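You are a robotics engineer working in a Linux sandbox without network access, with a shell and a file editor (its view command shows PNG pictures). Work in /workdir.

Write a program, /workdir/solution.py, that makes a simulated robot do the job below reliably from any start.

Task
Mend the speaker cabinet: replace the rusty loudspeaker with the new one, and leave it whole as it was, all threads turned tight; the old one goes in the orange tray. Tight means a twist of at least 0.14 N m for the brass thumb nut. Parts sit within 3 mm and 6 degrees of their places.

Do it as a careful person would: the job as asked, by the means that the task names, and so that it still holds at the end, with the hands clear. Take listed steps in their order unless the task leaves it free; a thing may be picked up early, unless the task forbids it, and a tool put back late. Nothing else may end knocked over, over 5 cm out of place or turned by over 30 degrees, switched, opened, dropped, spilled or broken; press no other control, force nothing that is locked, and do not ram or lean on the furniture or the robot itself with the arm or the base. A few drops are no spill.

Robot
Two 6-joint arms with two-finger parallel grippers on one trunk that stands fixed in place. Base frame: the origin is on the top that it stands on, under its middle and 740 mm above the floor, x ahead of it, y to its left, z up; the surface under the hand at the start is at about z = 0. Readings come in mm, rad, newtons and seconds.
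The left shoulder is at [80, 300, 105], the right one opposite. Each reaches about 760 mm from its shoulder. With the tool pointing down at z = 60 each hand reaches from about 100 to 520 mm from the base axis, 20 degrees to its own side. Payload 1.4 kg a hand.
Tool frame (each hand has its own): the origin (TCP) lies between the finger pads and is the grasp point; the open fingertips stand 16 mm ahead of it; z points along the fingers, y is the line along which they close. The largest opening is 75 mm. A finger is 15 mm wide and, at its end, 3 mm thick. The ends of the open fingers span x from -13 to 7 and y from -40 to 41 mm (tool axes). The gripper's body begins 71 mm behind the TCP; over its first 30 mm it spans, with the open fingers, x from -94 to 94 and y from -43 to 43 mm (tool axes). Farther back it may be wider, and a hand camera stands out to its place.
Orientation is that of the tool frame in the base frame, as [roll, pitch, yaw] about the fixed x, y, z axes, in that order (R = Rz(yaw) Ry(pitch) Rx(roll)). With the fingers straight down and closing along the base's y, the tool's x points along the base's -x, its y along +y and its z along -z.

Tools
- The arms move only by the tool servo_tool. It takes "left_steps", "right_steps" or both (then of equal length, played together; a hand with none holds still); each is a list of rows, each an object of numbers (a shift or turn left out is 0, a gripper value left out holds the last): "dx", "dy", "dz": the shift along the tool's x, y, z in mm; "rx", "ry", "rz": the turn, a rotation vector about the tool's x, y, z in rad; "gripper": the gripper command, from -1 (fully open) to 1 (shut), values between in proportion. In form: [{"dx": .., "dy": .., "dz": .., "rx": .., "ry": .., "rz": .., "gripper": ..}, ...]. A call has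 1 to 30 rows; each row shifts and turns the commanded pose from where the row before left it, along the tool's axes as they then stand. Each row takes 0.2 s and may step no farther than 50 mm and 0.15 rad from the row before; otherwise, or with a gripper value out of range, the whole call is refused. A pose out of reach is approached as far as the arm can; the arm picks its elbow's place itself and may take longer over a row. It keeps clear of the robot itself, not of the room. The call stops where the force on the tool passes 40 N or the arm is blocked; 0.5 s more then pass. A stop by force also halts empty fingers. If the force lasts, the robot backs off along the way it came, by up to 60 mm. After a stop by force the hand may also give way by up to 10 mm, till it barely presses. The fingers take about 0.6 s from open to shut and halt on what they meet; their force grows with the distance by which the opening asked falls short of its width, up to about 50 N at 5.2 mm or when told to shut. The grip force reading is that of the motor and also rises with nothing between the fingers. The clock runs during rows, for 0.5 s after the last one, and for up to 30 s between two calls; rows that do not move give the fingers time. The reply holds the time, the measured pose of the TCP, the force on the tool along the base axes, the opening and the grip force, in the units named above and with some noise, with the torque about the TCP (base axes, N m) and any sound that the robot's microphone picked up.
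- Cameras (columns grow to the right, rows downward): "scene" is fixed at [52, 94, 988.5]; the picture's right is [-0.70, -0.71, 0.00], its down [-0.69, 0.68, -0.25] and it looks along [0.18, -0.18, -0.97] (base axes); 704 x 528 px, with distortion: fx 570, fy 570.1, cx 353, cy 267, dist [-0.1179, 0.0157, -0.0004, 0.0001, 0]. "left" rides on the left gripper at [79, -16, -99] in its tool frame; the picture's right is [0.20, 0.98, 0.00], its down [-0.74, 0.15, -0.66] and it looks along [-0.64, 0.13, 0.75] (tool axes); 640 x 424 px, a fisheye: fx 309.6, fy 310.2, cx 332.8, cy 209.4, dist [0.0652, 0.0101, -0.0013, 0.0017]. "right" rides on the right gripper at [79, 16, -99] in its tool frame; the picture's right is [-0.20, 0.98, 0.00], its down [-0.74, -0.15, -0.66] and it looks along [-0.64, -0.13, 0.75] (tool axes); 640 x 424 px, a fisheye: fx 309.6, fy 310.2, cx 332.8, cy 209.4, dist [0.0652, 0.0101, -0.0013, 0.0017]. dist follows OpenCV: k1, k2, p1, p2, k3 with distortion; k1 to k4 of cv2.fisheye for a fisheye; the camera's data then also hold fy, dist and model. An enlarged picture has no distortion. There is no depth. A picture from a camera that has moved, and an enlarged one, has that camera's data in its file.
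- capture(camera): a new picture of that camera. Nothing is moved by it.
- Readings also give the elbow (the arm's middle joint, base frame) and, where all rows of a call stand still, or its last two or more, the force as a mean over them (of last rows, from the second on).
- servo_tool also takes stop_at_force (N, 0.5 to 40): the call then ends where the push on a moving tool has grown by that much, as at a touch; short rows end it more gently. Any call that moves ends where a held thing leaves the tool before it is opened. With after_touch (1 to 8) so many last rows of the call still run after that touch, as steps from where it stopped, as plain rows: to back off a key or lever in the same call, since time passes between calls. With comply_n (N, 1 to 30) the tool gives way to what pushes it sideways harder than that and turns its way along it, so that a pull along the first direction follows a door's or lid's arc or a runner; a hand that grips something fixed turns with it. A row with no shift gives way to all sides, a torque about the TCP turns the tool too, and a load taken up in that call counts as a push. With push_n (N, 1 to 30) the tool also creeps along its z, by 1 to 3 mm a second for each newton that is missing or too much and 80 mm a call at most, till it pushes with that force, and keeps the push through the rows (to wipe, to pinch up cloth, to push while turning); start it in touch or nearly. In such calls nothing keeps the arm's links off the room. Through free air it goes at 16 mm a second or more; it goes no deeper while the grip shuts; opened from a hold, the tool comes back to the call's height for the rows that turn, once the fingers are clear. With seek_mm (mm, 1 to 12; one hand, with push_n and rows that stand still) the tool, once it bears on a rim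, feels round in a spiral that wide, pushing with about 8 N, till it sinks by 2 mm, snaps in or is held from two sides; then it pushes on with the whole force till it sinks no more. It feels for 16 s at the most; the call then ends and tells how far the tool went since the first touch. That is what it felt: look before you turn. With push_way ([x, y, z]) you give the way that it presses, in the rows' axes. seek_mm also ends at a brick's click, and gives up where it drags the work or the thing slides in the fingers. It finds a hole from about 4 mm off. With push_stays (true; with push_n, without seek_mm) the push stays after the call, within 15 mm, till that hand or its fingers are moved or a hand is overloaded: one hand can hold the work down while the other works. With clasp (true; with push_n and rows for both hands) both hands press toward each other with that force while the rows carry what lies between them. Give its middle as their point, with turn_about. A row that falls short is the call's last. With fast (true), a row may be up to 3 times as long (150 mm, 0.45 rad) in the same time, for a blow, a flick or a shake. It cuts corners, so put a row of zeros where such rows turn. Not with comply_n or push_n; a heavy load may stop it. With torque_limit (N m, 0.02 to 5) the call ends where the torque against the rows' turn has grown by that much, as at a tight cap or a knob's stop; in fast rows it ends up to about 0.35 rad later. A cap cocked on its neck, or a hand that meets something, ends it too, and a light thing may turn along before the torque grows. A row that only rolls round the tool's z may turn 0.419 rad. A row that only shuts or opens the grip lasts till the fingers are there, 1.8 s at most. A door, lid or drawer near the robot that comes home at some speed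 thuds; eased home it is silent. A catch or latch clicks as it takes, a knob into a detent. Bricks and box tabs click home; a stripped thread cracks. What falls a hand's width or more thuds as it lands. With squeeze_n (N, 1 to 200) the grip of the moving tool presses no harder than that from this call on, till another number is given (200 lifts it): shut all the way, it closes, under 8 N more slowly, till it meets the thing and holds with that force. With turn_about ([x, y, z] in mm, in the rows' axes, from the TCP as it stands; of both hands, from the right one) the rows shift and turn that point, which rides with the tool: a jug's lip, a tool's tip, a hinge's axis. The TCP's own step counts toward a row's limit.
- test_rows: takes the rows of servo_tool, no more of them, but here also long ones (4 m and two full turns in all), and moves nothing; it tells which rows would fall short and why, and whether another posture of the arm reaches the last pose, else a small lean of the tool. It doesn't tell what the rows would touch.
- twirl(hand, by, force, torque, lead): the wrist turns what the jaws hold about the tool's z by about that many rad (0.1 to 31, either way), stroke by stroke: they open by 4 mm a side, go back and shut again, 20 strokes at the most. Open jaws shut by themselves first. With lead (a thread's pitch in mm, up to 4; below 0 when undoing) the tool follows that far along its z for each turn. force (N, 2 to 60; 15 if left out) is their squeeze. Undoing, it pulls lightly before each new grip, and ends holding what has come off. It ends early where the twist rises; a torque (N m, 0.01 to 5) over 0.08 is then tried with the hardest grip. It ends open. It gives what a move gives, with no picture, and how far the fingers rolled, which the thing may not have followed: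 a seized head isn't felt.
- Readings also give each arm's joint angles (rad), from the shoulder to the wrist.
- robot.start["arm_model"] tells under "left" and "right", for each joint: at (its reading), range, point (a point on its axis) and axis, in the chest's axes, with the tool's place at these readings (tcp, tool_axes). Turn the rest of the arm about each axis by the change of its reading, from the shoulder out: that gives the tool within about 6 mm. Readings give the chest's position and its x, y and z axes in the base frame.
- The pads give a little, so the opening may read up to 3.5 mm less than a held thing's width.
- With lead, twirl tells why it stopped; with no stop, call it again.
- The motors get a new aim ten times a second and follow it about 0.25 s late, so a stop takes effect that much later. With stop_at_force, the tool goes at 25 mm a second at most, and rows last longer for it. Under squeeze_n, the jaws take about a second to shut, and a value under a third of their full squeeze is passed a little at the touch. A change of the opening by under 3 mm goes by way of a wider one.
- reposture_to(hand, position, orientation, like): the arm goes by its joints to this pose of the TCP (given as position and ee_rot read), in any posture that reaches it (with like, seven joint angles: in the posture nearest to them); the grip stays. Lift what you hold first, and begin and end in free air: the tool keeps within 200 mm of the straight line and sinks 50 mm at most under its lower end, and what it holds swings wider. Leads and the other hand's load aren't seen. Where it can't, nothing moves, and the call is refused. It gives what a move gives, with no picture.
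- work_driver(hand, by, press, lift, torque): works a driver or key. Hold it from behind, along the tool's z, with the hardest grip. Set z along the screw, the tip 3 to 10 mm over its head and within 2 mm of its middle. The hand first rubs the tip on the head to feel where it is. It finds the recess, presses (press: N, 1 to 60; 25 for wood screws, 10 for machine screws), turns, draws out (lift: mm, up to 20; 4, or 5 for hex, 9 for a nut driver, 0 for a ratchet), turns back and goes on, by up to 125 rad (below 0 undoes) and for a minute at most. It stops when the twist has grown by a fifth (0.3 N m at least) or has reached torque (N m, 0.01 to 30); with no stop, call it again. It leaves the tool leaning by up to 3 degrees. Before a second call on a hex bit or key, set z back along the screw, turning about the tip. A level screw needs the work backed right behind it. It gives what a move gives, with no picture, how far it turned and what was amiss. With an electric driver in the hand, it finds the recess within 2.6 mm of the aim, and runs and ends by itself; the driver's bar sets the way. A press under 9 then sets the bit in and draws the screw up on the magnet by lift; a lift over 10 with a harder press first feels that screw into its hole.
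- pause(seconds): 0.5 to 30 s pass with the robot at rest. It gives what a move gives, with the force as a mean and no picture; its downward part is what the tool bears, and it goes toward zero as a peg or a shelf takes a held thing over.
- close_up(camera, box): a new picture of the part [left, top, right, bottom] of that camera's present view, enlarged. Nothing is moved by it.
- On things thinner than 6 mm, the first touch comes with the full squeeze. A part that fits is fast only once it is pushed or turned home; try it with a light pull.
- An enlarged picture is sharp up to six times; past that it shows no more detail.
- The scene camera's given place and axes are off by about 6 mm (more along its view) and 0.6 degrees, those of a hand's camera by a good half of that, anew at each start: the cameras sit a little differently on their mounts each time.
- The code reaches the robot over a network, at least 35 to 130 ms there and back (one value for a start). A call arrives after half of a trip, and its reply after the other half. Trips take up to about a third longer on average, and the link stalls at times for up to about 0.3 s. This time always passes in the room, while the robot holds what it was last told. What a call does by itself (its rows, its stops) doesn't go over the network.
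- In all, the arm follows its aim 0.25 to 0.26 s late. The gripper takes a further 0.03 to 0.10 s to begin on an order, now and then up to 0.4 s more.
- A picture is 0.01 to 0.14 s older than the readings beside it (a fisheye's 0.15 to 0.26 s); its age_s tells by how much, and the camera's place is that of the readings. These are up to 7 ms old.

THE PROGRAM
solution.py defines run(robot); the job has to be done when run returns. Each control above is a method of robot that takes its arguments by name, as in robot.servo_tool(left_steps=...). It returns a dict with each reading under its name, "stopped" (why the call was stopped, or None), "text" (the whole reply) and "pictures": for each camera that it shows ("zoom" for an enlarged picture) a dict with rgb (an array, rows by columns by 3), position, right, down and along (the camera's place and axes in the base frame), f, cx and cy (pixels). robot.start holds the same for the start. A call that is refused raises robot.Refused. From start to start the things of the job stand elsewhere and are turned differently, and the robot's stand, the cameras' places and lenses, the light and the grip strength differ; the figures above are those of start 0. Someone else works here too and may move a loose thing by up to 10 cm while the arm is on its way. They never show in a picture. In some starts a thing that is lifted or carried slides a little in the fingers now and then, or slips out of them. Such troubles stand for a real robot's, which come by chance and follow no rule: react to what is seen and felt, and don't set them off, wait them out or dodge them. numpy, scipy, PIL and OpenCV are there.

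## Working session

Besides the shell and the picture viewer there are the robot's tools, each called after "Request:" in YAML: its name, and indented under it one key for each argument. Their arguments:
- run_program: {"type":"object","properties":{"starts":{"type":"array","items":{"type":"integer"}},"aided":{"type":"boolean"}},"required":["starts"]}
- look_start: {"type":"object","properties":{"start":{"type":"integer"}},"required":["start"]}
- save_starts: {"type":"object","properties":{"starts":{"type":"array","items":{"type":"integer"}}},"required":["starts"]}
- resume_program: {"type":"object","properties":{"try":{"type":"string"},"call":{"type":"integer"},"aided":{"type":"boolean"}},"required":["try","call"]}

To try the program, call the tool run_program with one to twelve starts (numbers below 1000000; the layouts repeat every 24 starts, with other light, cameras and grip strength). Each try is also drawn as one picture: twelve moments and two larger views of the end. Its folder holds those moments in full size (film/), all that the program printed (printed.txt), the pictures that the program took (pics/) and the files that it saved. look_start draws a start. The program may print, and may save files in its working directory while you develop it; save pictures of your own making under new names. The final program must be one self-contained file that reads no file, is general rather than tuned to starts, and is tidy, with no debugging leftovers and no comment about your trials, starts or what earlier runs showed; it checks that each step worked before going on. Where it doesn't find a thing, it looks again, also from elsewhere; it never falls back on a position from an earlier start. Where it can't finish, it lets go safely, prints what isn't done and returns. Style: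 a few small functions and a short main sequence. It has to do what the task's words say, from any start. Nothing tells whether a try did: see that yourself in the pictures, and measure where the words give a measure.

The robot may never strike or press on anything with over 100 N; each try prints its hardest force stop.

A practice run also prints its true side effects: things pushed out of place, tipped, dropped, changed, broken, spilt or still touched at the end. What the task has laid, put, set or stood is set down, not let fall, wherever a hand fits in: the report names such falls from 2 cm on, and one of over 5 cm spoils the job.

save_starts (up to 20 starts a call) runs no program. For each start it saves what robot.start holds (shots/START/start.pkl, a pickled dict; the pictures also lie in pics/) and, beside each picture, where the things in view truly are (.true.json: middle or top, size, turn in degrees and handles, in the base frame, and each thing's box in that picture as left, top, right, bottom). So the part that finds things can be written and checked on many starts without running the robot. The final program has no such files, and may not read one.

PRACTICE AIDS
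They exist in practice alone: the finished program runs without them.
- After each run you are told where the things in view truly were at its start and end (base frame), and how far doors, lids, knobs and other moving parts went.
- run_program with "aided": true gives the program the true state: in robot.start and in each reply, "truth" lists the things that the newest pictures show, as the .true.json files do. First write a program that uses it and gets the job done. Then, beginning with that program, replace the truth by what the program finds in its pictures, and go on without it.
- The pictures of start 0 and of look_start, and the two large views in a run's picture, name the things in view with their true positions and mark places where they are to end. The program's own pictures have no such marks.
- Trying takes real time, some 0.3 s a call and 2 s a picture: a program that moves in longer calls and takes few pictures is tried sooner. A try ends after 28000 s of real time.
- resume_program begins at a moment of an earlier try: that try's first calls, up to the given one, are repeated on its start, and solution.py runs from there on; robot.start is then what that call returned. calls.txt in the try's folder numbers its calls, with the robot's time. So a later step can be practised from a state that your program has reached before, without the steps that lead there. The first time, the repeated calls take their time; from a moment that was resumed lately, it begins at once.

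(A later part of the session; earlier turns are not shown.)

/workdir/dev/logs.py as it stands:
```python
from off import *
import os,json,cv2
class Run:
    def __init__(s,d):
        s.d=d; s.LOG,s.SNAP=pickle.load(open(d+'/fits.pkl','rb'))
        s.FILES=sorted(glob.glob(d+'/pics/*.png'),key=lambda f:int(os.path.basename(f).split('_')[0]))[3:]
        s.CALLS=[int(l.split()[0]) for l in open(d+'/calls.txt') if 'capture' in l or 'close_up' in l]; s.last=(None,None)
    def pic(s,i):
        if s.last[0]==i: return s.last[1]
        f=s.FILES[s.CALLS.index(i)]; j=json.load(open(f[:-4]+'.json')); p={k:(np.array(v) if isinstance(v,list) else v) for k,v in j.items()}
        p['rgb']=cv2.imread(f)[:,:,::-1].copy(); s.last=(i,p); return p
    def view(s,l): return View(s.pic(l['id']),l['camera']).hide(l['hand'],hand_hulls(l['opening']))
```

```bash
cd /workdir/dev; cat job.py
```

```text
# ---------------------------------------------------------------- things

@dataclass(eq=False)
class Thing:
    name: str
    outline: Callable
    half: tuple             # its footprint is a box of these half sides,
    radius: float           # widened all round by this
    height: float
    blocks: list            # what the hand must miss: x, y, half sides, radius and top of each prism
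    cell: float             # the grid on which it is searched for
    sure: float             # the fit score at which it counts as seen
    contact: float = 0      # the pads take it at this height,
    depth: float = 0        # this far ahead of the TCP
    width: float = 0
    pose: np.ndarray = None
    astray: bool = False    # it may lie askew, and at any height

    def frame(self):
        return self.pose if self.astray else level(self.pose)

    def distance(self, points):
        local = apply(inverse(self.pose), points)[..., :2]
        return np.linalg.norm(np.maximum(abs(local) - self.half, 0), axis=-1) - self.radius

    def covers(self, frame):
        return self.pose is not None and bool(self.distance(frame[:3, 3]) <= 0)

    def clearance(self, points):
        """How far the points keep from its blocks; being just over one counts for more than being beside it."""
        local, blocks = apply(inverse(self.frame()), points)[:, None], np.array(self.blocks)
        out = abs(local[..., :2] - blocks[:, :2]) - blocks[:, 2:4]
        aside = np.linalg.norm(np.maximum(out, 0), axis=-1) + np.minimum(out.max(-1), 0) - blocks[:, 4]
        return np.maximum(aside, 3 * (local[..., 2] - blocks[:, 5]) + 9).min()

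    def hull(self):
        rim = circle((0, 0, 0), 1, BRIGHT, 16)[:, :3]
        rim = (self.radius + 2) * rim + np.sign(rim) * (*self.half, 0)
        return np.vstack([rim, rim + self.height * UP])

    def lowest(self, frame):
        return apply(frame, self.hull())[:, 2].min()

    def stands(self, yaw=0.0):
        """Upright poses at the origin, turned finely enough for a search."""
        yaws = np.arange(0, 2 * np.pi, 2 * self.cell / max(self.half)) if any(self.half) else [0]
        return [flat((0, 0, 0), yaw + turn) for turn in yaws]

    def attitudes(self, cell):
        """Poses with its middle at the origin, in which it may have come to rest."""
        if any(self.half):
            turns = [stand @ pose(turn=(0, tilt, 0)) for stand in self.stands() for tilt in (0, 0.15, 0.3)]
        else:
            step, most = 3.3 * cell / self.radius, np.pi if self.radius < self.height else 0.85
            turns = [turn @ pose(turn=(0, tilt, 0)) for tilt in np.linspace(0, most, int(most / step) + 2)
                     for turn in turned((0, 0, 0), int(2 * np.pi * np.sin(tilt) / step) + 1)]
        return [turn @ pose(-self.height / 2 * UP) for turn in turns]

    def grasps(self, lean):
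        """Hand poses in its frame that lean so far from the vertical, with the fingertips above what it rests on."""
        frame = self.frame()
        for turn in turned(self.contact * UP, 2 if any(self.half) else 16):
            up = (frame @ turn)[2]
            hand = frame @ turn @ hanging((0, 0, 0), 0, lean + np.arctan2(-up[0], up[2])) @ pose((0, 0, -self.depth))
            tips = apply(hand, finger_points(self.width + PLAY))[:, 2].min()
            yield inverse(frame) @ raised(hand, max(self.lowest(frame) + 1.5 - tips, 0))


@dataclass
class Place:
    base: Thing             # what the place belongs to; None for the table
    poses: list             # equally good poses in the base's frame
    entry: float            # the height over them at which a thing is still clear
    aim: float              # how well it must be lined up there
    within: float           # how near it must end

    def frame(self):
        return np.eye(4) if self.base is None else self.base.frame()


def turned(place, count):
    return [flat(place, 2 * np.pi * k / count) for k in range(count)]


def level(frame, height=None):
    return flat((*frame[:2, 3], frame[2, 3] if height is None else height), yaw_of(frame))


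FLOOR, BAR_SEAT, NUT_SEAT, THREAD_END, TRAY_FLOOR = 12.1, 49.3, 58.2, 63.2, 4.0
STUDS = (-60.0, 60.0)
CLEAR, PLAY = 84.0, 12.0
CABINET = [(0, 0, 0, 0, 52, 16.7), (80, 45, 13, 19, 0, 39)] + [
    block for s in (-1, 1) for block in ((0, 71 * s, 105, 4, 0, 32), (101 * s, 0, 4, 75, 0, 32), (60 * s, 0, 0, 0, 6, 49), (60 * s, 0, 0, 0, 3, 71))]
TRAY = [block for s in (-1, 1) for block in ((62 * s, 0, 2, 80, 0, 25), (0, 78 * s, 64, 2, 0, 25))]
SPEAKER = [(0, 0, 0, 0, radius, top) for radius, top in ((46, 3), (38, 8), (30, 15), (22, 38))]
MIDDLE = np.array([250.0, -250.0])
SURVEY = [((250, -330, 160), -0.4, 0.1), ((200, -230, 165), 0.5, 0.05), ((290, -250, 155), 0.1, 0.3)]
ROUND = [((-30, -40, 150), -0.4, 0.1), ((-30, 40, 155), 0.3, 0.25), ((0, 30, 115), 0.8, 0),
         ((0, -20, 115), 1.4, 0), ((0, 0, 115), -1.1, 0), ((20, -30, 110), 0, 0)]


# ---------------------------------------------------------------- looking about

class Bench:
    """What is known of the table and the things on it, and how the hand gets about among them."""

    def __init__(self, robot):
        self.arm = Arm(robot)
        self.cabinet = Thing("cabinet", cabinet_outline, (105, 75), 0, 71, CABINET, 4, 0.5)
        self.tray = Thing("tray", tray_outline, (64, 80), 0, 25, TRAY, 4, 0.65)
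        self.bar = Thing("clamp bar", bar_outline, (71, 10), 0, 9, [(0, 0, 71, 10, 0, 9)], 2, 0.55, 6, 11.5, 20)
        self.nuts = [Thing("thumb nut", nut_outline, (0, 0), 11, 13, [(0, 0, 0, 0, 11, 13)], 1.5, 0.6, 8.4, 9.1, 21.5) for _ in STUDS]
        self.rusty = Thing("rusty loudspeaker", speaker_outline, (0, 0), 46, 38, SPEAKER, 2.5, 0.42, 28.5, 8.5, 43.5)
        self.new = Thing("new loudspeaker", new_speaker_outline, (0, 0), 46, 38, SPEAKER, 2.5, 0.45, 28.5, 8.5, 43.5)
        self.things = [self.cabinet, self.tray, self.bar, self.rusty, self.new, *self.nuts]
        self.held = self.hold = self.dropped = self.green = None
        self.side, self.wall = 0.0, -np.inf
        self.bare, self.unknown = np.zeros(TABLE.shape[:2], bool), np.zeros(TABLE.shape[:2])

    def others(self, thing=None):
        return [t for t in self.things if t.pose is not None and t is not thing and t is not self.held]

    def floor(self, frame):
        return FLOOR if self.cabinet.covers(frame) else TRAY_FLOOR if self.tray.covers(frame) else 0.0

    def view(self):
        view = self.arm.view(self.arm.picture(), self.arm.joints())
        return view.hide(self.arm.hand() @ self.hold, [self.held.hull()]) if self.held else view

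    def close_up(self, thing, frame):
        """An enlarged view round a pose of a thing."""
        arm = self.arm
        seen = inverse(arm.hand() @ arm.mount) @ frame
        pixels = project(arm.robot.start["pictures"]["right"], apply(seen, thing.outline(inverse(seen)[:3, 3])[:, :3]))
        return arm.view(arm.picture(np.clip(np.r_[pixels.min(0) - 65, pixels.max(0) + 65], 0, (640, 424) * 2)), arm.joints())

    def map_table(self, view):
        """Note the bare table in a view; returns the cells in view that aren't bare."""
        tint, shown = view.tints()
        bare = shown & (abs(tint - self.green) < (0.075, 0.12)).all(-1)
        self.bare |= cv2.morphologyEx(np.uint8(bare), cv2.MORPH_OPEN, np.ones((3, 3))) > 0
        self.wall = TABLE[0, self.bare.sum(0) >= 8, 1].min(initial=MIDDLE[1])
        known = np.any([self.bare] + [thing.distance(TABLE) < 10 for thing in self.others() if not thing.astray], 0)
        self.unknown = CELL * cv2.distanceTransform(np.uint8(~known), cv2.DIST_L2, 5)
        return shown & ~bare

    def note(self, thing, frame, view):
        """Give a thing the pose in which it was seen; what lies in it goes along."""
        if thing is self.new:
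            frame = frame @ flat((0, 0, 0), view.spoke_turn(frame))
        if thing.pose is not None and thing in (self.bar, self.tray) and frame[:3, 0] @ thing.pose[:3, 0] < 0:
            frame = frame @ flat((0, 0, 0), np.pi)
        if thing in (self.cabinet, self.tray):
            for part in [t for t in self.others(thing) if thing.covers(t.pose)]:
                part.pose = frame @ inverse(thing.pose) @ part.pose
        thing.pose = frame

    def possible(self, thing, frame):
        """Whether a thing can lie so: borne by something, and not where another of its shape is known to be."""
        foot = raised(frame @ pose(thing.height / 2 * UP), -thing.height / 2)
        if any(t.covers(foot) and (t.half, t.radius) == (thing.half, thing.radius) for t in self.others(thing)):
            return False
        if thing is not self.cabinet and self.cabinet.covers(foot):
            return thing is not self.tray and FLOOR / 2 < foot[2, 3] < 75
        propped = thing.astray and any(t.distance(foot[:3, 3]) < thing.half[0] + thing.radius for t in self.others(thing))
        return -9 < foot[2, 3] < (50 if propped else self.floor(foot) + 9)

    def rest(self, thing, frame):
        """The height at which an upright thing near this pose would rest."""
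        if thing in (self.cabinet, self.tray):
            return 0.0
        levels = [self.floor(frame)] + [BAR_SEAT, NUT_SEAT, THREAD_END] * self.cabinet.covers(frame)
        return min(levels, key=lambda height: abs(height - frame[2, 3]))

    def spot(self, thing, view, span=130):
        """Whether the thing shows in the view, where it was or round about; it then gets its pose."""
        def fitted(guess, reach=14 if thing.cell > 2 else 9):
            rise, tilt = (2.5, 0.02) if thing is self.cabinet else (0.1 if thing in self.nuts else 1.0, 0.004)
            doubt = [5, 5, rise, tilt, tilt, 0.05 if any(thing.half) else 1e-4]
            frame, score = fit([view], guess, thing.outline, doubt, reach, pose(turn=guess[:3, :3].T))
            elsewhere = np.linalg.norm(gap(last, frame)[:2]) > 15
            return frame, (score - 0.13 * elsewhere) * self.possible(thing, frame)

        last = flat((*self.arm.hand()[:2, 3], 0)) if thing.pose is None else thing.pose
        rest = self.rest(thing, last)
        results = [fitted(last if thing.astray else level(last, rest), *reach) for reach in ((), (4,))]
        if best(results)[1] < thing.sure + 0.12 and span and not thing.astray:
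            for height in {rest, 0.0, FLOOR if thing.width else 0.0}:
                found = view.candidates(thing.outline, level(last, height)[:3, 3], span, thing.stands(yaw_of(last)), thing.cell)
                results += [fitted(guess) for guess, merit in found if merit > 0.55]
        frame, score = best(results)
        if score >= thing.sure:
            self.note(thing, frame, view)
        return score >= thing.sure

    def see(self, thing):
        """Look at a thing from here; returns how far it has moved."""
        before = thing.pose
        if not self.spot(thing, self.view()):
            raise Upset("the %s isn't where it was" % thing.name)
        return np.linalg.norm(gap(before, thing.pose)[:2])

    def lookouts(self, thing):
        """Hand poses to look for a thing from: over its last place, round that, then over the whole table."""
        spots = [(self.arm.pivots[0, :2] + reach * np.array([np.cos(b), np.sin(b)]), 150, yaw)
                 for reach, yaw in ((230, 0), (170, 1.2), (330, 0), (170, -1.2)) for b in (-0.4, -1, 0.3, 0.9)]
        if thing.pose is not None:
            shifts = ((0, 0), (-70, 70), (-70, -70), (60, 70), (60, -70))
            spots = [(thing.pose[:2, 3] + shift, 140 if any(shift) else 115, -self.side) for shift in shifts] + spots
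        for place, height, yaw in spots:
            for pull in np.arange(0, 1, 0.1):
                at = place + pull * (MIDDLE - place)
                target = hanging((*at, height), self.arm.bearing(at) + yaw, 0.1)
                if self.room(target, 75) > 8:
                    yield target
                    break

    def look_from(self, target):
        self.travel(target)
        view = self.view()
        if self.cabinet.distance(target[:3, 3]) < 20:
            self.spot(self.cabinet, view, 0)
        self.map_table(view)
        return view

    def find(self, thing):
        """Look for a thing until it is seen at rest from above."""
        self.move(self.clear(self.arm.hand()), 10)
        self.arm.grip(75)
        for _ in range(0 if thing.astray else 5):
            before = thing.pose
            if not any(self.spot(thing, self.look_from(target), 260 if count or before is None else 150)
                       for count, target in enumerate(self.lookouts(thing))):
                break
            if before is not None and np.linalg.norm(gap(before, thing.pose)[:2]) < 15:
                return
        if not (thing.width and self.hunt(thing)):
            raise Trouble("the %s wasn't found" % thing.name)

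    def askew(self, thing, views, centre, span, cell, heights):
        """Fits of a thing in any attitude near a place, the best first."""
        def fitted(guess, reach):
            doubt = [8, 8, 8, 0.04, 0.12, 0.05] if any(thing.half) else [8, 8, 8, 0.12, 0.12, 1e-4]
            frame, score = fit(views, guess, thing.outline, doubt, reach, pose(thing.height / 2 * UP))
            return frame, score * self.possible(thing, frame)

        frames = [raised(frame, height) for frame in thing.attitudes(cell) for height in heights]
        results = [fitted(guess, 20) for view in views for guess, _ in view.candidates(thing.outline, centre, span, frames, cell, 20)]
        for _ in range(2):
            results.sort(key=lambda result: -result[1])
            results[:6] = [best([result, fitted(result[0], 14)]) for result in results[:6]]
        return sorted(results, key=lambda result: -result[1])

    def inspect(self, nut, sightings):
        """Look closely at the likeliest places of a nut; its hub side, with fewer clear edges, gets a bonus."""
        results = []
        for frame, score in sightings:
            if score > 0.45 and len(results) < 3 and all(np.linalg.norm(gap(frame, other)[:2]) > 15 for other, _ in results):
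                fits = self.askew(nut, [self.close_up(nut, frame)], apply(frame, 6.5 * UP), 7, 0.9, [0])
                results.append(best((found, merit + 0.07 * (found[2, 2] < 0.5)) for found, merit in fits))
        return results or [(sightings[0][0], 0)]

    def hunt(self, thing):
        """Whether a thing that may lie askew is found, by pairs of views; a clear sighting ends the search sooner."""
        thing.astray, results = True, []
        for count, target in enumerate(self.lookouts(thing)):
            beside_it = pose((0, np.copysign(50, MIDDLE[1] - target[1, 3]), 0)) @ target
            views = [self.look_from(beside_it), self.look_from(target)]
            sightings = self.askew(thing, views, target[:3, 3] * (1, 1, 0), 120, thing.cell, thing.height / 2 + np.array([0, 15, 32, 52]))
            results.append((*best(self.inspect(thing, sightings) if thing in self.nuts else sightings), views[1]))
< truncated lines 273-376 >
...(clearance, np.int32(np.round(step)), (0, 1)) for step in spine], 0) - thing.radius - thing.half[1]
            merit = np.where(least > 12, np.minimum(least, 38) - cost, -np.inf)
            options.append((merit.max(), flat(TABLE[np.unravel_index(merit.argmax(), merit.shape)], yaw)))
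        merit, frame = max(options, key=lambda option: option[0])
        if merit < -60:
            raise Trouble("there is no free place for the %s" % thing.name)
        return Place(None, [frame @ turn for turn in turned((0, 0, 0), 2 if any(thing.half) else 8)], 8, 2.5, 15)


# ---------------------------------------------------------------- handling

def line_up(bench, anchor, relative, within):
    """Bring the hand to a pose in a thing's frame, moving and looking in turn."""
    arm = bench.arm
    for _ in range(8):
        if bench.move(anchor.frame() @ relative, 10, stop_at_force=18) or arm.push() > 20:
            arm.move(raised(arm.hand(), 8))
            raise Upset("something is in the way at the %s" % anchor.name)
        if bench.see(anchor) > 6:
            raise Upset("the %s has moved" % anchor.name)
        miss = gap(arm.hand(), anchor.frame() @ relative)
        if np.linalg.norm(miss[:3] * (1, 1, 0.5)) < within:
            return
    if np.linalg.norm(miss[:3]) > within + 2:
        raise Upset("the hand doesn't get to the %s" % anchor.name)


def access(bench, thing, hand):
    return min(bench.room(hand, thing.width + PLAY, thing), bench.room(bench.clear(hand), thing.width + PLAY, thing) + 10)


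def choose_grasp(bench, thing, place):
    """The grasp with the most room where the thing is and where it goes; failing that, one that rights it most."""
    plans = []
    for lean in (0, 0.1, 0.2, 0.3, 0.42, 0.55, -0.2, -0.4, 0.75, -0.6):
        options = []
        for grasp in thing.grasps(lean):
            hand = thing.frame() @ grasp
            here, awkward = access(bench, thing, hand), 15 * abs(lean_of(inverse(grasp))) + 25 * abs(hand[2, 1])
            if here > -3:
                options.append((min(here, 15) + 0.01 * here - awkward, here, grasp))
        for merit, here, grasp in sorted(options, key=lambda option: -option[0])[:3]:
            there = max(access(bench, thing, place.frame() @ goal @ grasp) for goal in place.poses)
            plans.append((grasp, merit - np.clip(min(here, 15) - there, 0, 25)))
        if plans and best(plans)[1] > 13 - 15 * lean and not thing.astray:
            break
    if not plans:
        raise Trouble("there is no room to take the %s" % thing.name)
    return best(plans)[0]


def close_on(arm, thing, squeeze):
    arm.grip(0, squeeze_n=squeeze)
    if abs(arm.opening() - thing.width + 0.5) > 3:
        arm.grip(thing.width + PLAY)
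        raise Upset("the %s isn't well between the fingers" % thing.name)


def pick(bench, thing, grasp):
    arm = bench.arm
    arm.grip(thing.width + PLAY)
    bench.travel(thing.frame() @ grasp)
    if bench.see(thing) > 10:
        raise Upset("the %s has moved" % thing.name)
    up, closing = thing.frame()[2, :3], grasp[:3, 1]
    line_up(bench, thing, pose((up - up @ closing * closing) * (thing.height + 7)) @ grasp, 2)
    line_up(bench, thing, grasp, 1)
    hold = inverse(arm.hand()) @ thing.frame()
    close_on(arm, thing, 45)
    bench.held, bench.hold = thing, pose((0, -hold[1, 3] - thing.contact * hold[1, 2], 0)) @ hold
    start, inside = arm.hand(), bench.cabinet.covers(thing.pose)
    seated = inverse(bench.cabinet.pose) @ start
    for rise in (9, 27):
        stuck = bench.move(raised(start, rise), 3, stop_at_force=16)
        if inside:
            bench.spot(bench.cabinet, bench.view(), 0)
        if stuck or gap(bench.cabinet.pose @ seated, arm.hand())[2] < rise - 5.5:
            lower(bench, start)
            let_go(bench)
            raise Upset("the %s doesn't come up" % thing.name)


def check_hold(bench):
    """Whether the thing shows in the fingers; notes how it sits there."""
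    thing, hand, results = bench.held, bench.arm.hand(), []
    view, axes = bench.close_up(thing, hand @ bench.hold), inverse(bench.hold) @ pose((0, 0, thing.depth))
    for x, z, tilt in [(0, 0, 0), (0, 4, 0), (4, 0, 0), (-4, 0, 0), (0, 0, 0.15), (0, 0, -0.15), (0, 8, 0), (0, 0, 0.35), (0, 0, -0.35)]:
        guess = hand @ bench.hold @ axes @ pose((x, 0, z), (0, tilt, 0)) @ inverse(axes)
        results.append(fit([view], guess, thing.outline, [3, 0.3, 3, 0.003, 0.06, 0.006], 20, axes))
        if results[-1][1] > thing.sure + 0.15:
            break
    frame, score = best(results)
    if score > thing.sure - 0.1:
        bench.hold = inverse(hand) @ frame
    return score > thing.sure - 0.1


def lower(bench, target):
    """Go down toward a pose in small steps until the load is taken off the hand."""
    arm, pushes = bench.arm, []
    for height in np.arange(arm.hand()[2, 3] - target[2, 3] - 3, -10, -3):
        bench.move(raised(target, height), 2.5)
        pushes.append(arm.push())
        if arm.hand()[2, 3] - target[2, 3] - height > 5.5 or pushes[-1] > min(np.median(pushes), 2) + 6.5:
            return


def let_go(bench):
    """Ease off, open and rise."""
    arm, thing = bench.arm, bench.held
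    thing.pose, bench.held, bench.dropped = arm.hand() @ bench.hold, None, None
    thing.astray = thing.pose[2, 2] < 0.99
    for _ in range(6):
        arm.move(raised(arm.hand(), 1.2))
        if arm.push() < 5:
            break
    arm.grip(thing.width + PLAY)
    arm.move(raised(arm.hand(), thing.height + 10), 8)


def choose_goal(bench, place):
    """The held thing's pose at a place, with the room there; on the table it may stay tilted, to tip over by itself."""
    thing, hold, options = bench.held, bench.hold, []
    for lean in {np.clip(lean_of(hold), -0.8 * most, most) for most in (0.3, 0.55, 0.75)} if place.base is None else [lean_of(hold)]:
        tilt = pose(turn=(lean_of(hold) - lean) * hold[1, :3])
        for goal in place.poses:
            goal = goal @ raised(tilt, -thing.lowest(tilt))
            room = access(bench, thing, place.frame() @ goal @ inverse(hold))
            options.append(((goal, room), min(room, 8) + 0.1 * room - 15 * abs(lean_of(hold) - lean)))
    return best(options)[0]


def put(bench, place):
    """Carry the held thing to a place and set it down there."""
    arm, thing = bench.arm, bench.held
    bench.move(bench.clear(arm.hand()), 10)
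    check_hold(bench)
    goal, room = choose_goal(bench, place)
    if room < -6 and place.base is not None:
        put(bench, bench.parking(thing))
        raise Upset("the %s has to be taken anew" % thing.name)
    bench.travel(place.frame() @ goal @ inverse(bench.hold))
    if place.base is None:
        thing.pose = place.poses[0]
        if (bench.map_table(bench.view()) & (thing.distance(TABLE) < 10)).sum() > 12:
            bench.bare &= thing.distance(TABLE) > 10
            raise Upset("the place for the %s is taken" % thing.name)
    elif bench.see(place.base) > 10:
        bench.travel(place.frame() @ goal @ inverse(bench.hold))
    for x, y in [(0, 0), (0, 0), (1.2, 0), (-1.2, 0), (0, 1.2), (0, -1.2)]:
        if not check_hold(bench) and place.base is not None:
            raise Upset("the %s doesn't show in the fingers" % thing.name)
        relative = pose((x, y, 0)) @ goal @ inverse(bench.hold)
        if place.base is None:
            bench.move(raised(relative, place.entry + 6), 15, stop_at_force=18)
        else:
            line_up(bench, place.base, raised(relative, max(place.entry, 76 - goal[2, 3]) + 3), 2)
            line_up(bench, place.base, raised(relative, place.entry), place.aim)
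        lower(bench, place.frame() @ relative)
        if place.base is not None:
            bench.spot(place.base, bench.view(), 0)
        if gap(place.frame() @ relative, arm.hand())[2] < min(place.within, 6):
            return let_go(bench)
        bench.move(raised(arm.hand(), place.entry + 3), 5)
    raise Upset("the %s doesn't go into its place" % thing.name)


def arrived(thing, place):
    miss = gap(place.frame() @ place.poses[0], thing.pose)
    return np.linalg.norm(miss[:2]) < place.within and miss[2] < 5 and not thing.astray


def bring(bench, thing, place):
    """Take a thing to a place and see that it is there."""
    if bench.held is not thing:
        bench.find(thing)
        if arrived(thing, place) and bench.dropped is not thing:
            return
        pick(bench, thing, choose_grasp(bench, thing, place))
    put(bench, place)
    if place.base is not None:
        bench.spot(place.base, bench.view())
    if not (bench.spot(thing, bench.view()) and arrived(thing, place)):
        thing.astray = True
        raise Upset("the %s doesn't sit in its place" % thing.name)


def park(bench, thing):
    bring(bench, thing, bench.parking(thing))


# ---------------------------------------------------------------- the thumb nuts

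PITCH, SWEEP = 0.8, 1.4


def on_stud(bench, x, height, angle):
    """The hand's pose, in the cabinet's frame, for a nut at this height; `angle` counts from the arm's bearing."""
    frame = bench.cabinet.pose
    return hanging((x, 0, height + 17.5), bench.arm.bearing(apply(frame, (x, 0, 0))) - yaw_of(frame) + angle)


def nut_height(bench, nut, x):
    """See the cabinet and the nut on its stud; returns how high the nut stands."""
    view = bench.view()
    if not bench.spot(bench.cabinet, view):
        raise Upset("the cabinet isn't where it was")
    frame = bench.cabinet.pose
    guess = frame @ flat((x, 0, (inverse(frame) @ nut.pose)[2, 3]))
    found, score = fit([view], guess, nut_outline, [0.6, 0.6, 3, 0.003, 0.003, 1e-4], 9)
    if score < nut.sure - 0.1:
        raise Upset("the thumb nut doesn't show on its stud")
    nut.pose = found
    return (inverse(frame) @ found)[2, 3]


def take_nut(bench, nut, x, angle, squeeze):
    """Swing the open hand round to an angle and grip the nut there; returns the nut's height."""
    arm, cabinet = bench.arm, bench.cabinet
    height = (inverse(cabinet.pose) @ nut.pose)[2, 3]
    arm.grip(34)
    if np.linalg.norm(gap(arm.hand(), nut.pose)[:3]) > 22:
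        bench.travel(cabinet.pose @ on_stud(bench, x, height, angle))
        line_up(bench, cabinet, on_stud(bench, x, height + 22, angle), 1.5)
    target = cabinet.frame() @ on_stud(bench, x, height, angle)
    arm.follow(arm.arc(arm.hand(), target, 8, 0.35), fast=True)
    height = nut_height(bench, nut, x)
    for _ in range(4):
        target = cabinet.frame() @ on_stud(bench, x, height, angle)
        if np.linalg.norm(gap(arm.hand(), target)[:3] * (1, 1, 0.6)) < 0.9:
            break
        arm.move(target)
    close_on(arm, nut, squeeze)
    return height


def stroke(bench, x, start, end, rise, **options):
    arm, frame = bench.arm, bench.cabinet.frame()
    height = (inverse(frame) @ arm.hand())[2, 3] - 17.5
    return arm.follow(arm.arc(frame @ on_stud(bench, x, height, start), frame @ on_stud(bench, x, height + rise, end), 8, 0.28), fast=True, **options)


def unscrew(bench, nut, x):
    """Turn a nut up to the thread's end, and some strokes more."""
    for count in range(max(round((THREAD_END - nut.pose[2, 3]) / PITCH * np.pi / SWEEP) + 3, 6)):
        take_nut(bench, nut, x, -SWEEP, 50 if count % 4 == 0 else 30)
        stroke(bench, x, -SWEEP, SWEEP, 2.5)
    bench.arm.grip(34)


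def tighten(bench, nut, x, drag):
    """Turn on slowly, reading the twist; returns the most that the nut bore beyond the wrist's own drag."""
    arm, twists = bench.arm, [0, 0]
    take_nut(bench, nut, x, SWEEP, 50)
    frame = bench.cabinet.frame()
    height = (inverse(frame) @ arm.hand())[2, 3] - 17.5
    for angle in SWEEP - 0.05 * np.arange(1, 26):
        arm.move(frame @ on_stud(bench, x, height, angle))
        twists.append(arm.twist() - drag)
        if np.mean(twists[-3:]) > 0.24:
            break
    return np.convolve(twists, np.ones(3) / 3).max()


def screw_down(bench, nut, x):
    heights, drags = [], [0.07]
    while len(heights) < 13 or len(heights) < 30 and np.mean(heights[-3:]) < np.mean(heights[:3]) - 1.2:
        heights.append(take_nut(bench, nut, x, SWEEP, 30))
        if not stroke(bench, x, SWEEP, -SWEEP, -1.5, torque_limit=0.12):
            drags.append(bench.arm.twist())
        elif (heights[-1] < NUT_SEAT + 2.5 or len(heights) > 13) and tighten(bench, nut, x, np.median(drags)) > 0.19:
            bench.arm.grip(34)
            return
    park(bench, nut)
    raise Upset("a thumb nut doesn't run down its thread")


def stud(bench, x):
    return Place(bench.cabinet, turned((x, 0, THREAD_END), 8), 10.5, 0.5, 4)


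def take_off(bench, nut, x):
    if bench.held is not nut:
        bench.find(nut)
        if arrived(nut, stud(bench, x)):
            unscrew(bench, nut, x)
    park(bench, nut)


def put_on(bench, nut, x):
    bring(bench, nut, stud(bench, x))
    screw_down(bench, nut, x)


# ---------------------------------------------------------------- the job

def persist(bench, step, *args):
    """Do a step, beginning it again after each upset, with the wrist turned another way."""
    for attempt, side in enumerate((0, 0, 0.8, -0.8, 0.4, -0.4, 1.2, -1.2, 0, 0.8, -0.8, 0)):
        bench.side = side
        try:
            if bench.held and attempt % 3 == 0:
                park(bench, bench.held)
            return step(bench, *args)
        except Upset as upset:
            print("Starting over:", upset)
    raise Trouble("it failed again and again")


def withdraw(bench):
    """Set down what is still held, on a free place or else straight below, and take the hand away."""
    arm = bench.arm
    with suppress(Trouble, arm.robot.Refused):
        if bench.held:
            put(bench, bench.parking(bench.held))
    with suppress(Trouble, arm.robot.Refused):
        if bench.held:
            lower(bench, raised(arm.hand(), -bench.held.lowest(arm.hand() @ bench.hold)))
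            let_go(bench)
        arm.grip(arm.opening() + PLAY)
        bench.travel(hanging((*MIDDLE, 150), 0, 0.1))


def run(robot):
    bench = Bench(robot)
    cabinet, nuts = bench.cabinet, list(zip(bench.nuts, STUDS))
    steps = [("look the table over", Bench.survey),
             *[("take off a thumb nut", take_off, *pair) for pair in nuts],
             ("take off the clamp bar", park, bench.bar),
             ("put the rusty loudspeaker in the tray", bring, bench.rusty, Place(bench.tray, turned(TRAY_FLOOR * UP, 8), 10, 2.5, 14)),
             ("seat the new loudspeaker", bring, bench.new, Place(cabinet, turned(FLOOR * UP, 6), 9, 0.8, 2.5)),
             ("put the clamp bar on", bring, bench.bar, Place(cabinet, turned(BAR_SEAT * UP, 1), 24.5, 0.6, 2.5)),
             *[("screw a thumb nut tight", put_on, *pair) for pair in nuts]]
    try:
        while steps:
            persist(bench, *steps[0][1:])
            steps.pop(0)
    except (Trouble, robot.Refused) as trouble:
        print("Stopped: %s. Not done: %s." % (trouble, "; ".join(step[0] for step in steps)))
    withdraw(bench)
```

```bash
cd /workdir/dev; sed -n 268,382p job.py; cat hook.py drop.py o9.py mk
```

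```text
        for count, target in enumerate(self.lookouts(thing)):
            beside_it = pose((0, np.copysign(50, MIDDLE[1] - target[1, 3]), 0)) @ target
            views = [self.look_from(beside_it), self.look_from(target)]
            sightings = self.askew(thing, views, target[:3, 3] * (1, 1, 0), 120, thing.cell, thing.height / 2 + np.array([0, 15, 32, 52]))
            results.append((*best(self.inspect(thing, sightings) if thing in self.nuts else sightings), views[1]))
            frame, score, view = best(results)
            if score > max(0.76 - 0.04 * count, 0.6):
                rest = self.rest(thing, frame)
                thing.astray = frame[2, 2] < 0.996 or abs(frame[2, 3] - rest) > 5
                self.note(thing, frame if thing.astray else level(frame, rest), view)
                return True
        return False

    def room(self, hand, opening, thing=None):
        """How far, in mm, a hand pose keeps from the joints' ends, the wall, the robot, unknown ground and the things."""
        arm = self.arm
        joints = arm.solve(hand, arm.true_at)
        if joints is None:
            return -100.0
        body = np.vstack([apply(hand, BODY), apply(hand @ inverse(arm.read_at(joints)) @ arm.chain(joints)[3], arm.wrist)])
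        points = np.vstack([body, apply(hand, finger_points(opening))])
        cells = np.clip(np.int32((body - TABLE[0, 0])[:, :2] / CELL), 0, np.array(self.bare.shape) - 1)
        gaps = [300 * arm.slack(joints), points[:, 1].min() - self.wall, np.hypot(*points[:, :2].T).min() - 50,
                np.maximum(np.hypot(*(points[:, :2] - arm.pivots[0, :2]).T) - 55, points[:, 2] - 160).min(),
                body[:, 2].min(), (0.6 * body[:, 2] + 20 - self.unknown[cells[:, 0], cells[:, 1]]).min()]
        return min(*gaps, *(t.clearance(points) for t in self.others(thing)), 25) - 2 * abs(joints[5] - self.side)

    def go(self, poses, **options):
        stopped = self.arm.follow(poses, **options)
        if self.held and self.arm.opening() < self.held.width - 6:
            lost = self.dropped = self.held
            frame = self.arm.hand() @ self.hold
            self.held, lost.pose, lost.astray = None, level(frame, self.floor(frame)), True
            raise Upset("the %s slipped out of the fingers" % lost.name)
        return stopped

    def move(self, target, stride=25.0, **options):
        return self.go(between(self.arm.hand(), target, stride), **options)

    def clear(self, hand):
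        """The pose straight above at which the hand and its load pass over everything."""
        lowest = self.held.lowest(hand @ self.hold) if self.held else hand[2, 3] - TIP - 2
        return raised(hand, max(CLEAR - lowest, 0))

    def travel(self, target):
        """Go up, round the base and down to a pose at a clear height."""
        arm, target = self.arm, self.clear(target)
        start = self.clear(arm.hand())
        lead = max((1, 0.4, 2.5), key=lambda lead: min(10, *(self.room(p, arm.opening()) for p in arm.arc(start, target, 60, 0.5, lead))))
        if self.go(between(arm.hand(), start, 15) + arm.arc(start, target, lead=lead) + [target]):
            raise Upset("the arm was stopped on its way")

    def survey(self):
        """Learn how the hand camera sits and how the arm errs, with the cabinet as the gauge; map the table."""
        arm, cabinet, shots, zooms = self.arm, self.cabinet, [], []
        for stand in SURVEY:
            self.travel(hanging(*stand))
            shots.append((arm.picture(), arm.joints()))
            zooms.append(View(arm.picture([220, 120, 460, 300]), arm.mount))
        hand, _ = search([View(pic, arm.mount) for pic, _ in shots], np.eye(4), finger_outline, [4, 4, 4, 0.004, 0.004, 0.004], 14, 4)
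        hand, score = fit(zooms, hand, finger_outline, [2, 2, 2, 0.002, 0.002, 0.002], 6)
        if score < 0.5:
            raise Upset("the fingers don't show clearly")
        arm.mount = inverse(hand) @ arm.mount
        found = [fit([view], guess, cabinet_outline, [15, 15, 15, 0.06, 0.06, 0.08], 20) for view in (arm.view(*shot) for shot in shots)
                 for guess, _ in view.candidates(cabinet_outline, np.r_[MIDDLE + (60, 0), 0], 240, cabinet.stands(), cabinet.cell, 2)]
        frame, score = best(found)
        if score < 0.45:
            raise Upset("the cabinet doesn't show")
        centre, sightings = level(frame, 0)[:3, 3], []
        far = np.clip((np.hypot(*(centre - arm.pivots[0])[:2]) - 280) / 500, 0, 0.25)
        for shift, yaw, lean in ROUND:
            self.travel(hanging(centre + shift, arm.bearing(centre) + yaw, lean + far))
            shots.append((arm.picture(), arm.joints()))
            view = arm.view(*shots[-1])
            seen, score = best(search([view], frame @ turn, cabinet_outline, [15, 15, 15, 0.06, 0.06, 0.08], 28, 10)
                               for turn in turned((0, 0, 0), 1 if sightings else 2))
            if score > 0.55:
                frame = seen
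                sightings.append((arm.joints(), inverse(seen) @ arm.hand()))
        if len(sightings) < 5:
            raise Upset("the cabinet doesn't show clearly")
        frame, miss = arm.calibrate(sightings, frame)
        if miss > 3:
            raise Upset("the sightings of the cabinet disagree")
        cabinet.pose, self.rusty.pose, self.bar.pose = frame, raised(frame, FLOOR), raised(frame, BAR_SEAT)
        for nut, x in zip(self.nuts, STUDS):
            nut.pose = frame @ flat((x, 0, NUT_SEAT))
        views = [arm.view(*shot) for shot in shots]
        tint = np.vstack([tint[shown] for tint, shown in (view.tints() for view in views[:3])])
        self.green = np.median(tint[tint[:, 0] >= np.percentile(tint[:, 0], 80)], 0)
        for view in views:
            self.map_table(view)
        self.find(self.new)
        self.find(self.tray)

    def parking(self, thing):
        """A free place on the table, near the cabinet and within easy reach."""
        free = cv2.morphologyEx(np.uint8(self.bare), cv2.MORPH_CLOSE, np.ones((3, 3))) > 0
        for other in self.others(thing):
            free &= other.distance(TABLE) > 0
        clearance = CELL * cv2.distanceTransform(np.pad(np.uint8(free), 1), cv2.DIST_L2, 5)[1:-1, 1:-1]
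        reach = np.hypot(*np.moveaxis(TABLE[..., :2] - self.arm.pivots[0, :2], -1, 0))
        cost = 0.04 * np.hypot(*np.moveaxis(TABLE[..., :2] - self.cabinet.pose[:2, 3], -1, 0)) + 0.4 * np.maximum(abs(reach - 260) - 85, 0)
        cost += np.maximum(self.wall + 125 - TABLE[..., 1], 0) + np.maximum(170 - np.hypot(TABLE[..., 0], TABLE[..., 1]), 0)
        options = []
        for yaw in yaw_of(self.cabinet.pose) + np.array([0, -0.5, 0.5, -1, 1, 1.57] if any(thing.half) else [0]):
            spine = np.outer(np.linspace(-1, 1, 7), (np.cos(yaw), np.sin(yaw))) * thing.half[0] / CELL
            least = np.min([np.roll(clearance, np.int32(np.round(step)), (0, 1)) for step in spine], 0) - thing.radius - thing.half[1]
            merit = np.where(least > 12, np.minimum(least, 38) - cost, -np.inf)
            options.append((merit.max(), flat(TABLE[np.unravel_index(merit.argmax(), merit.shape)], yaw)))
        merit, frame = max(options, key=lambda option: option[0])
        if merit < -60:
            raise Trouble("there is no free place for the %s" % thing.name)
        return Place(None, [frame @ turn for turn in turned((0, 0, 0), 2 if any(thing.half) else 8)], 8, 2.5, 15)


# ================================================================ DEV ONLY
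import pickle, sys, time, functools, traceback
np.set_printoptions(precision=2, suppress=True, linewidth=220)
OUT = open('trace.txt', 'w'); LOG = []; STATE = {}; DEPTH = [0]; NPIC = [0]
def say(*a):
    r = STATE['bench'].arm.reply if 'bench' in STATE else {'t': 0}
    print('%6.1f %4d' % (r['t'], STATE.get('n', 0)), ' ' * DEPTH[0], *a, file=OUT, flush=True)
def short(a):
    if isinstance(a, Thing): return a.name.split()[0 if 'loud' in a.name else -1]
    if isinstance(a, (float, np.floating)): return round(float(a), 2)
    if isinstance(a, (int, str, bool)) or a is None: return a
    if isinstance(a, np.ndarray) and a.shape == (4, 4): return np.round(np.r_[a[:3, 3], np.degrees(yaw_of(a))], 1)
    if isinstance(a, Place): return 'Place%s' % short(a.poses[0])
    return ''
def traced(f, enter=True, extra=None):
    @functools.wraps(f)
    def g(*a, **k):
        if enter: say('>', f.__name__, *[short(x) for x in a[1:]])
        DEPTH[0] += 1
        try: r = f(*a, **k)
        except Exception as e:
            DEPTH[0] -= 1; say('!', f.__name__, e); raise
        DEPTH[0] -= 1
        if extra or not enter: say('<', f.__name__, *[short(x) for x in a[1:]], '=', short(r), extra(*a, r=r, **k) if extra else '')
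        return r
    return g
def true_of(thing):
    T = [t for t in STATE.get('truth', []) if thing.name in t['name'] and 'centre' in t]
    if not T or thing.pose is None: return ''
    t = min(T, key=lambda t: np.hypot(*(thing.pose[:2, 3] - t['centre'][:2])))
    return 'true %s %s tilt %s' % (t['centre'], t['yaw'], t['tilt'])
_fit = fit; FITS = []
def fit(views, guess, outline, *a, **k):
    f, s = _fit(views, guess, outline, *a, **k); FITS.append((outline.__name__, f, s))
    if len(views) == 1 and 'id' in views[0].pic: LOG.append(dict(id=views[0].pic['id'], camera=views[0].camera, hand=views[0].camera @ inverse(STATE['bench'].arm.mount), opening=STATE['bench'].arm.opening(), outline=outline.__name__, guess=guess, frame=f, score=s))
    return f, s
def scores():
    s = [round(float(f[2]), 2) for f in FITS]; FITS.clear(); return s[:12]
def force(b): r = b.arm.reply; return 'F %s Mz %s w %s %s' % (r['right_force'], r['right_moment'][2], r['right_gripper_width'], (r['stopped'] or '')[:70])
class Spy:
    def __init__(self, robot): self.r = robot; self.start = robot.start; self.Refused = robot.Refused
    def __getattr__(self, n):
        def call(**k):
            r = getattr(self.r, n)(**k); STATE['n'] = STATE.get('n', 0) + 1
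            if 'truth' in r and r['truth']: STATE['truth'] = r['truth']
            for p in r.get('pictures', {}).values(): p['id'] = STATE['n']
            if n == 'servo_tool':
                extra = [l for l in r['text'].split('\n') if not l.startswith(('left', 'right_', 'chest', 't:', 'right joints allow', 'stops so far'))]
                if extra and 'torque grew' not in extra[0]: say('*', extra, r['right_force'])
                STATE['fmax'] = max(STATE.get('fmax', 0), np.linalg.norm(r['right_force']))
            return r
        return call
_init = Bench.__init__
def init(self, robot): _init(self, robot); STATE['bench'] = self
Bench.__init__ = init
Bench.spot = traced(Bench.spot, False, lambda b, t, *a, r: '%s %s %s' % (scores(), short(t.pose), true_of(t)))
Bench.find = traced(Bench.find); Bench.survey = traced(Bench.survey, True, lambda b, r: 'wall %s green %s' % (b.wall, b.green))
Bench.travel = traced(Bench.travel, False, lambda b, t, r: '%s %s' % (gap(b.arm.hand(), b.clear(t))[:3], max(scores(), default='') if b.green is None else ''))
Arm.calibrate = traced(Arm.calibrate, False, lambda a, *x, r: '%s %s %s miss %.2f mount %s %s' % (np.degrees(a.errors[:6]), a.errors[6:9], short(r[0]), r[1], a.mount[:3, 3] - MOUNT_PLACE, scores()))
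Bench.parking = traced(Bench.parking, False)
line_up = traced(line_up, False, lambda b, an, rel, w, r: gap(b.arm.hand(), level(an.pose) @ rel) * [1, 1, 1, 57, 57, 57])
choose_grasp = traced(choose_grasp, False, lambda b, t, p, r: 'lean %.2f room %.0f' % (np.arccos(-r[2, 2]), b.room(level(t.pose) @ r, t.width + 16, t)))
check_hold = traced(check_hold, False, lambda b, r: '%s %s tilt %s' % (scores(), b.hold[:3, 3], np.degrees(b.hold[:2, 2])))
pick = traced(pick, True, lambda b, *a, r: force(b)); put = traced(put); let_go = traced(let_go)
_lower = lower
def lower(bench, target):
    L = []; m = bench.move
    def mv(t, *a, **k): m(t, *a, **k); L.append('%s%s' % (np.round(gap(target, bench.arm.hand())[:3], 1), bench.arm.push()))
    bench.move = mv
    try: _lower(bench, target)
    finally: del bench.move; say('lower', *L)
take_nut = traced(take_nut, False, lambda b, n, x, a, s, r: '%s %s %s %s' % (scores(), (inverse(b.cabinet.pose) @ b.arm.hand())[:3, 3], short(b.cabinet.pose), true_of(n)))
stroke = traced(stroke, False, lambda b, *a, r, **k: force(b))
_tighten = tighten
def tighten(bench, nut, x, drag):
    L = []; t = bench.arm.twist
    bench.arm.twist = lambda: (L.append(t()), L[-1])[1]
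    try: return _tighten(bench, nut, x, drag)
    finally: del bench.arm.twist; say('tighten', drag, L)
_persist = persist
def persist(bench, step, *a):
    say('=====', step.__name__, *[short(x) for x in a]); SNAP.append((STATE.get('n', 0), step.__name__, snapshot(bench)))
    return _persist(bench, step, *a)
SNAP = []
def snapshot(b): return dict(errors=b.arm.errors, mount=b.arm.mount, poses=[t.pose for t in b.things], bare=b.bare.copy(), wall=b.wall, green=b.green)
_spot = Bench.spot
def spot(self, thing, view, *a):
    quiet = sys._getframe(1).f_code.co_name == 'nut_height'
    return (_spot.__wrapped__ if quiet else _spot)(self, thing, view, *a)
Bench.spot = spot
_run = run
def run(robot):
    t0 = time.time()
    try: _run(Spy(robot))
    except Exception: say(traceback.format_exc()); print(traceback.format_exc()[-600:])
    finally:
        say('end fmax', STATE.get('fmax'), 'real', round(time.time() - t0), 'cpu', round(time.process_time()))
        pickle.dump((LOG, SNAP), open('fits.pkl', 'wb'))

# ================================================================ DEV ONLY: injected drops, data for fallen things
RNG = np.random.default_rng(int(time.time() * 1e3) % 100000 + __import__('os').getpid())
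DROPS = []
_call = Arm.call
def call(self, rows, **o):
    b = STATE['bench']
    if STATE.get('drop') and b.held and len(rows) > 4 and sys._getframe(3).f_code.co_name == 'travel':
        STATE['drop'] = False; k = int(RNG.uniform(*STATE.get('share', (0, 1))) * len(rows)); rows = [dict(r) for r in rows]
        rows[k]['gripper'] = float(np.clip(1 - (b.held.width + 25) / 37.5, -1, 1)); say('DROP at row', k, 'of', len(rows))
        _call(self, rows, **o); return _call(self, [{'gripper': 1.0}, {}, {}])
    return _call(self, rows, **o)
Arm.call = call
def run(robot):
    try:
        spy = Spy(robot); bench = Bench(spy); cabinet, nuts = bench.cabinet, list(zip(bench.nuts, STUDS)); arm = bench.arm
        persist(bench, Bench.survey)
        for thing, share, step, *a in [(nuts[0][0], (0, .8), take_off, *nuts[0]), (nuts[1][0], (0, .8), take_off, *nuts[1]), (bench.bar, (0.1, .9), park, bench.bar),
                (bench.rusty, (.05, 1), bring, bench.rusty, Place(bench.tray, turned(TRAY_FLOOR * UP, 8), 10, 2.5, 14)),
                (bench.new, (.2, 1), bring, bench.new, Place(cabinet, turned(FLOOR * UP, 6), 9, 0.8, 2.5))]:
            STATE['drop'], STATE['share'] = True, share
            for _ in range(3):
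                try: step(bench, *a); break
                except Upset as u:
                    say('upset', u)
                    if not STATE['drop']: break
            if bench.held: say('still held'); break
            believed = thing.pose; arm.grip(75); bench.travel(hanging((150, -420, 170), -0.9, 0.1)); spy.capture(camera='scene')
            T = [t for t in STATE['truth'] if thing.name in t['name']]
            if thing in bench.nuts:
                other = [n for n in bench.nuts if n is not thing][0]
                T = sorted(T, key=lambda t: -np.hypot(*(other.pose[:2, 3] - t['centre'][:2])))
            if not T: say('FELL', thing.name, 'not in the scene picture'); continue
            t = T[0]; local = apply(inverse(cabinet.pose), t['centre'])
            say('FELL', thing.name, t['centre'], 'in cabinet frame', local, 'tilt', t['tilt'], 'z', t['foot_top_z'], 'believed', believed[:2, 3])
            snap = snapshot(bench); thing.pose = flat((*t['centre'][:2], t['foot_top_z'][0]), np.radians(t['yaw'])); shots = []
            for k, target in zip(range(4), bench.lookouts(thing)):
                if k == 0:
                    for yaw in (-1.2, 1.2):
                        side = target @ flat((0, 0, 0), yaw)
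                        if bench.room(side, 75) > 5: bench.travel(side); v = bench.view(); shots.append((v.pic['id'], v.camera, arm.hand()))
                bench.travel(target); v = bench.view(); shots.append((v.pic['id'], v.camera, arm.hand()))
                if k == 0:
                    c = v.pixels(np.array([t['centre']], float))[0]; r = 60 if thing in bench.nuts else 130
                    p = arm.picture(np.clip(np.r_[c - r, c + r], 0, (640, 424) * 2)); v = arm.view(p, arm.joints()); shots.append((p['id'], v.camera, arm.hand()))
            DROPS.append(dict(index=bench.things.index(thing), truth=t, snap=snap, shots=shots))
    except Exception: say(traceback.format_exc()); print(traceback.format_exc()[-600:])
    finally:
        say('end fmax', STATE.get('fmax')); pickle.dump((LOG, SNAP), open('fits.pkl', 'wb')); pickle.dump(DROPS, open('drops.pkl', 'wb'))
from logs import *
import time,re
seen=set()
for d in sorted(glob.glob('/workdir/runs/02[345]_start*'),reverse=True):
    s=int(d.split('start')[-1])
    if s in seen: continue
    run=d.split('/')[-1][:3]
    try: SN=pickle.load(open(d+'/fits.pkl','rb'))[1]; snap=SN[1][2] if run!='025' else pickle.load(open(d+'/drops.pkl','rb'))[0]['snap']
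    except Exception as e: continue
    seen.add(s); r,T=load_start(s); b=Bench(r); b.arm.errors,b.arm.mount,b.bare,b.wall,b.green=snap['errors'],snap['mount'],snap['bare'],snap['wall'],snap['green']
    for t,p in zip(b.things,snap['poses']): t.pose=p
    known=np.any([b.bare]+[t.distance(TABLE)<10 for t in b.others()],0); b.unknown=CELL*cv2.distanceTransform(np.uint8(~known),cv2.DIST_L2,5)
    C=b.cabinet.frame(); out=[]; t0=time.time()
    for n,x in zip(b.nuts,STUDS): n.pose=C@flat((x,0,THREAD_END))
    def plan(t,P):
        g=choose_grasp(b,t,P); h=t.frame()@g; a=access(b,t,h); U=b.unknown; b.unknown=U*0; a0=access(b,t,h); b.unknown=U
        b.held,b.hold=t,inverse(g); goal,room=choose_goal(b,P); b.held=None; t.pose=P.frame()@goal
        out.append('%s %d/%.2f %d%s %d'%(t.name.split()[0][:3],np.degrees(wrap(yaw_of(h)-np.pi-b.arm.bearing(h[:,3]))),lean_of(inverse(g)),a,'U' if a0>a+.5 else '',room))
    for t in (*b.nuts,b.bar): plan(t,b.parking(t))
    plan(b.rusty,Place(b.tray, turned(TRAY_FLOOR * UP, 8), 10, 2.5, 14)); plan(b.new,Place(b.cabinet, turned(FLOOR * UP, 6), 9, 0.8, 2.5)); plan(b.bar,Place(b.cabinet, turned(BAR_SEAT * UP, 1), 24.5, 0.6, 2.5))
    for n,x in zip(b.nuts,STUDS): plan(n,stud(b,x))
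    print(s,' | '.join(out),round(time.time()-t0),flush=True)
#!/bin/bash
cd /workdir/dev; cat "$@" > ../solution.py; python3 -m py_compile ../solution.py
```

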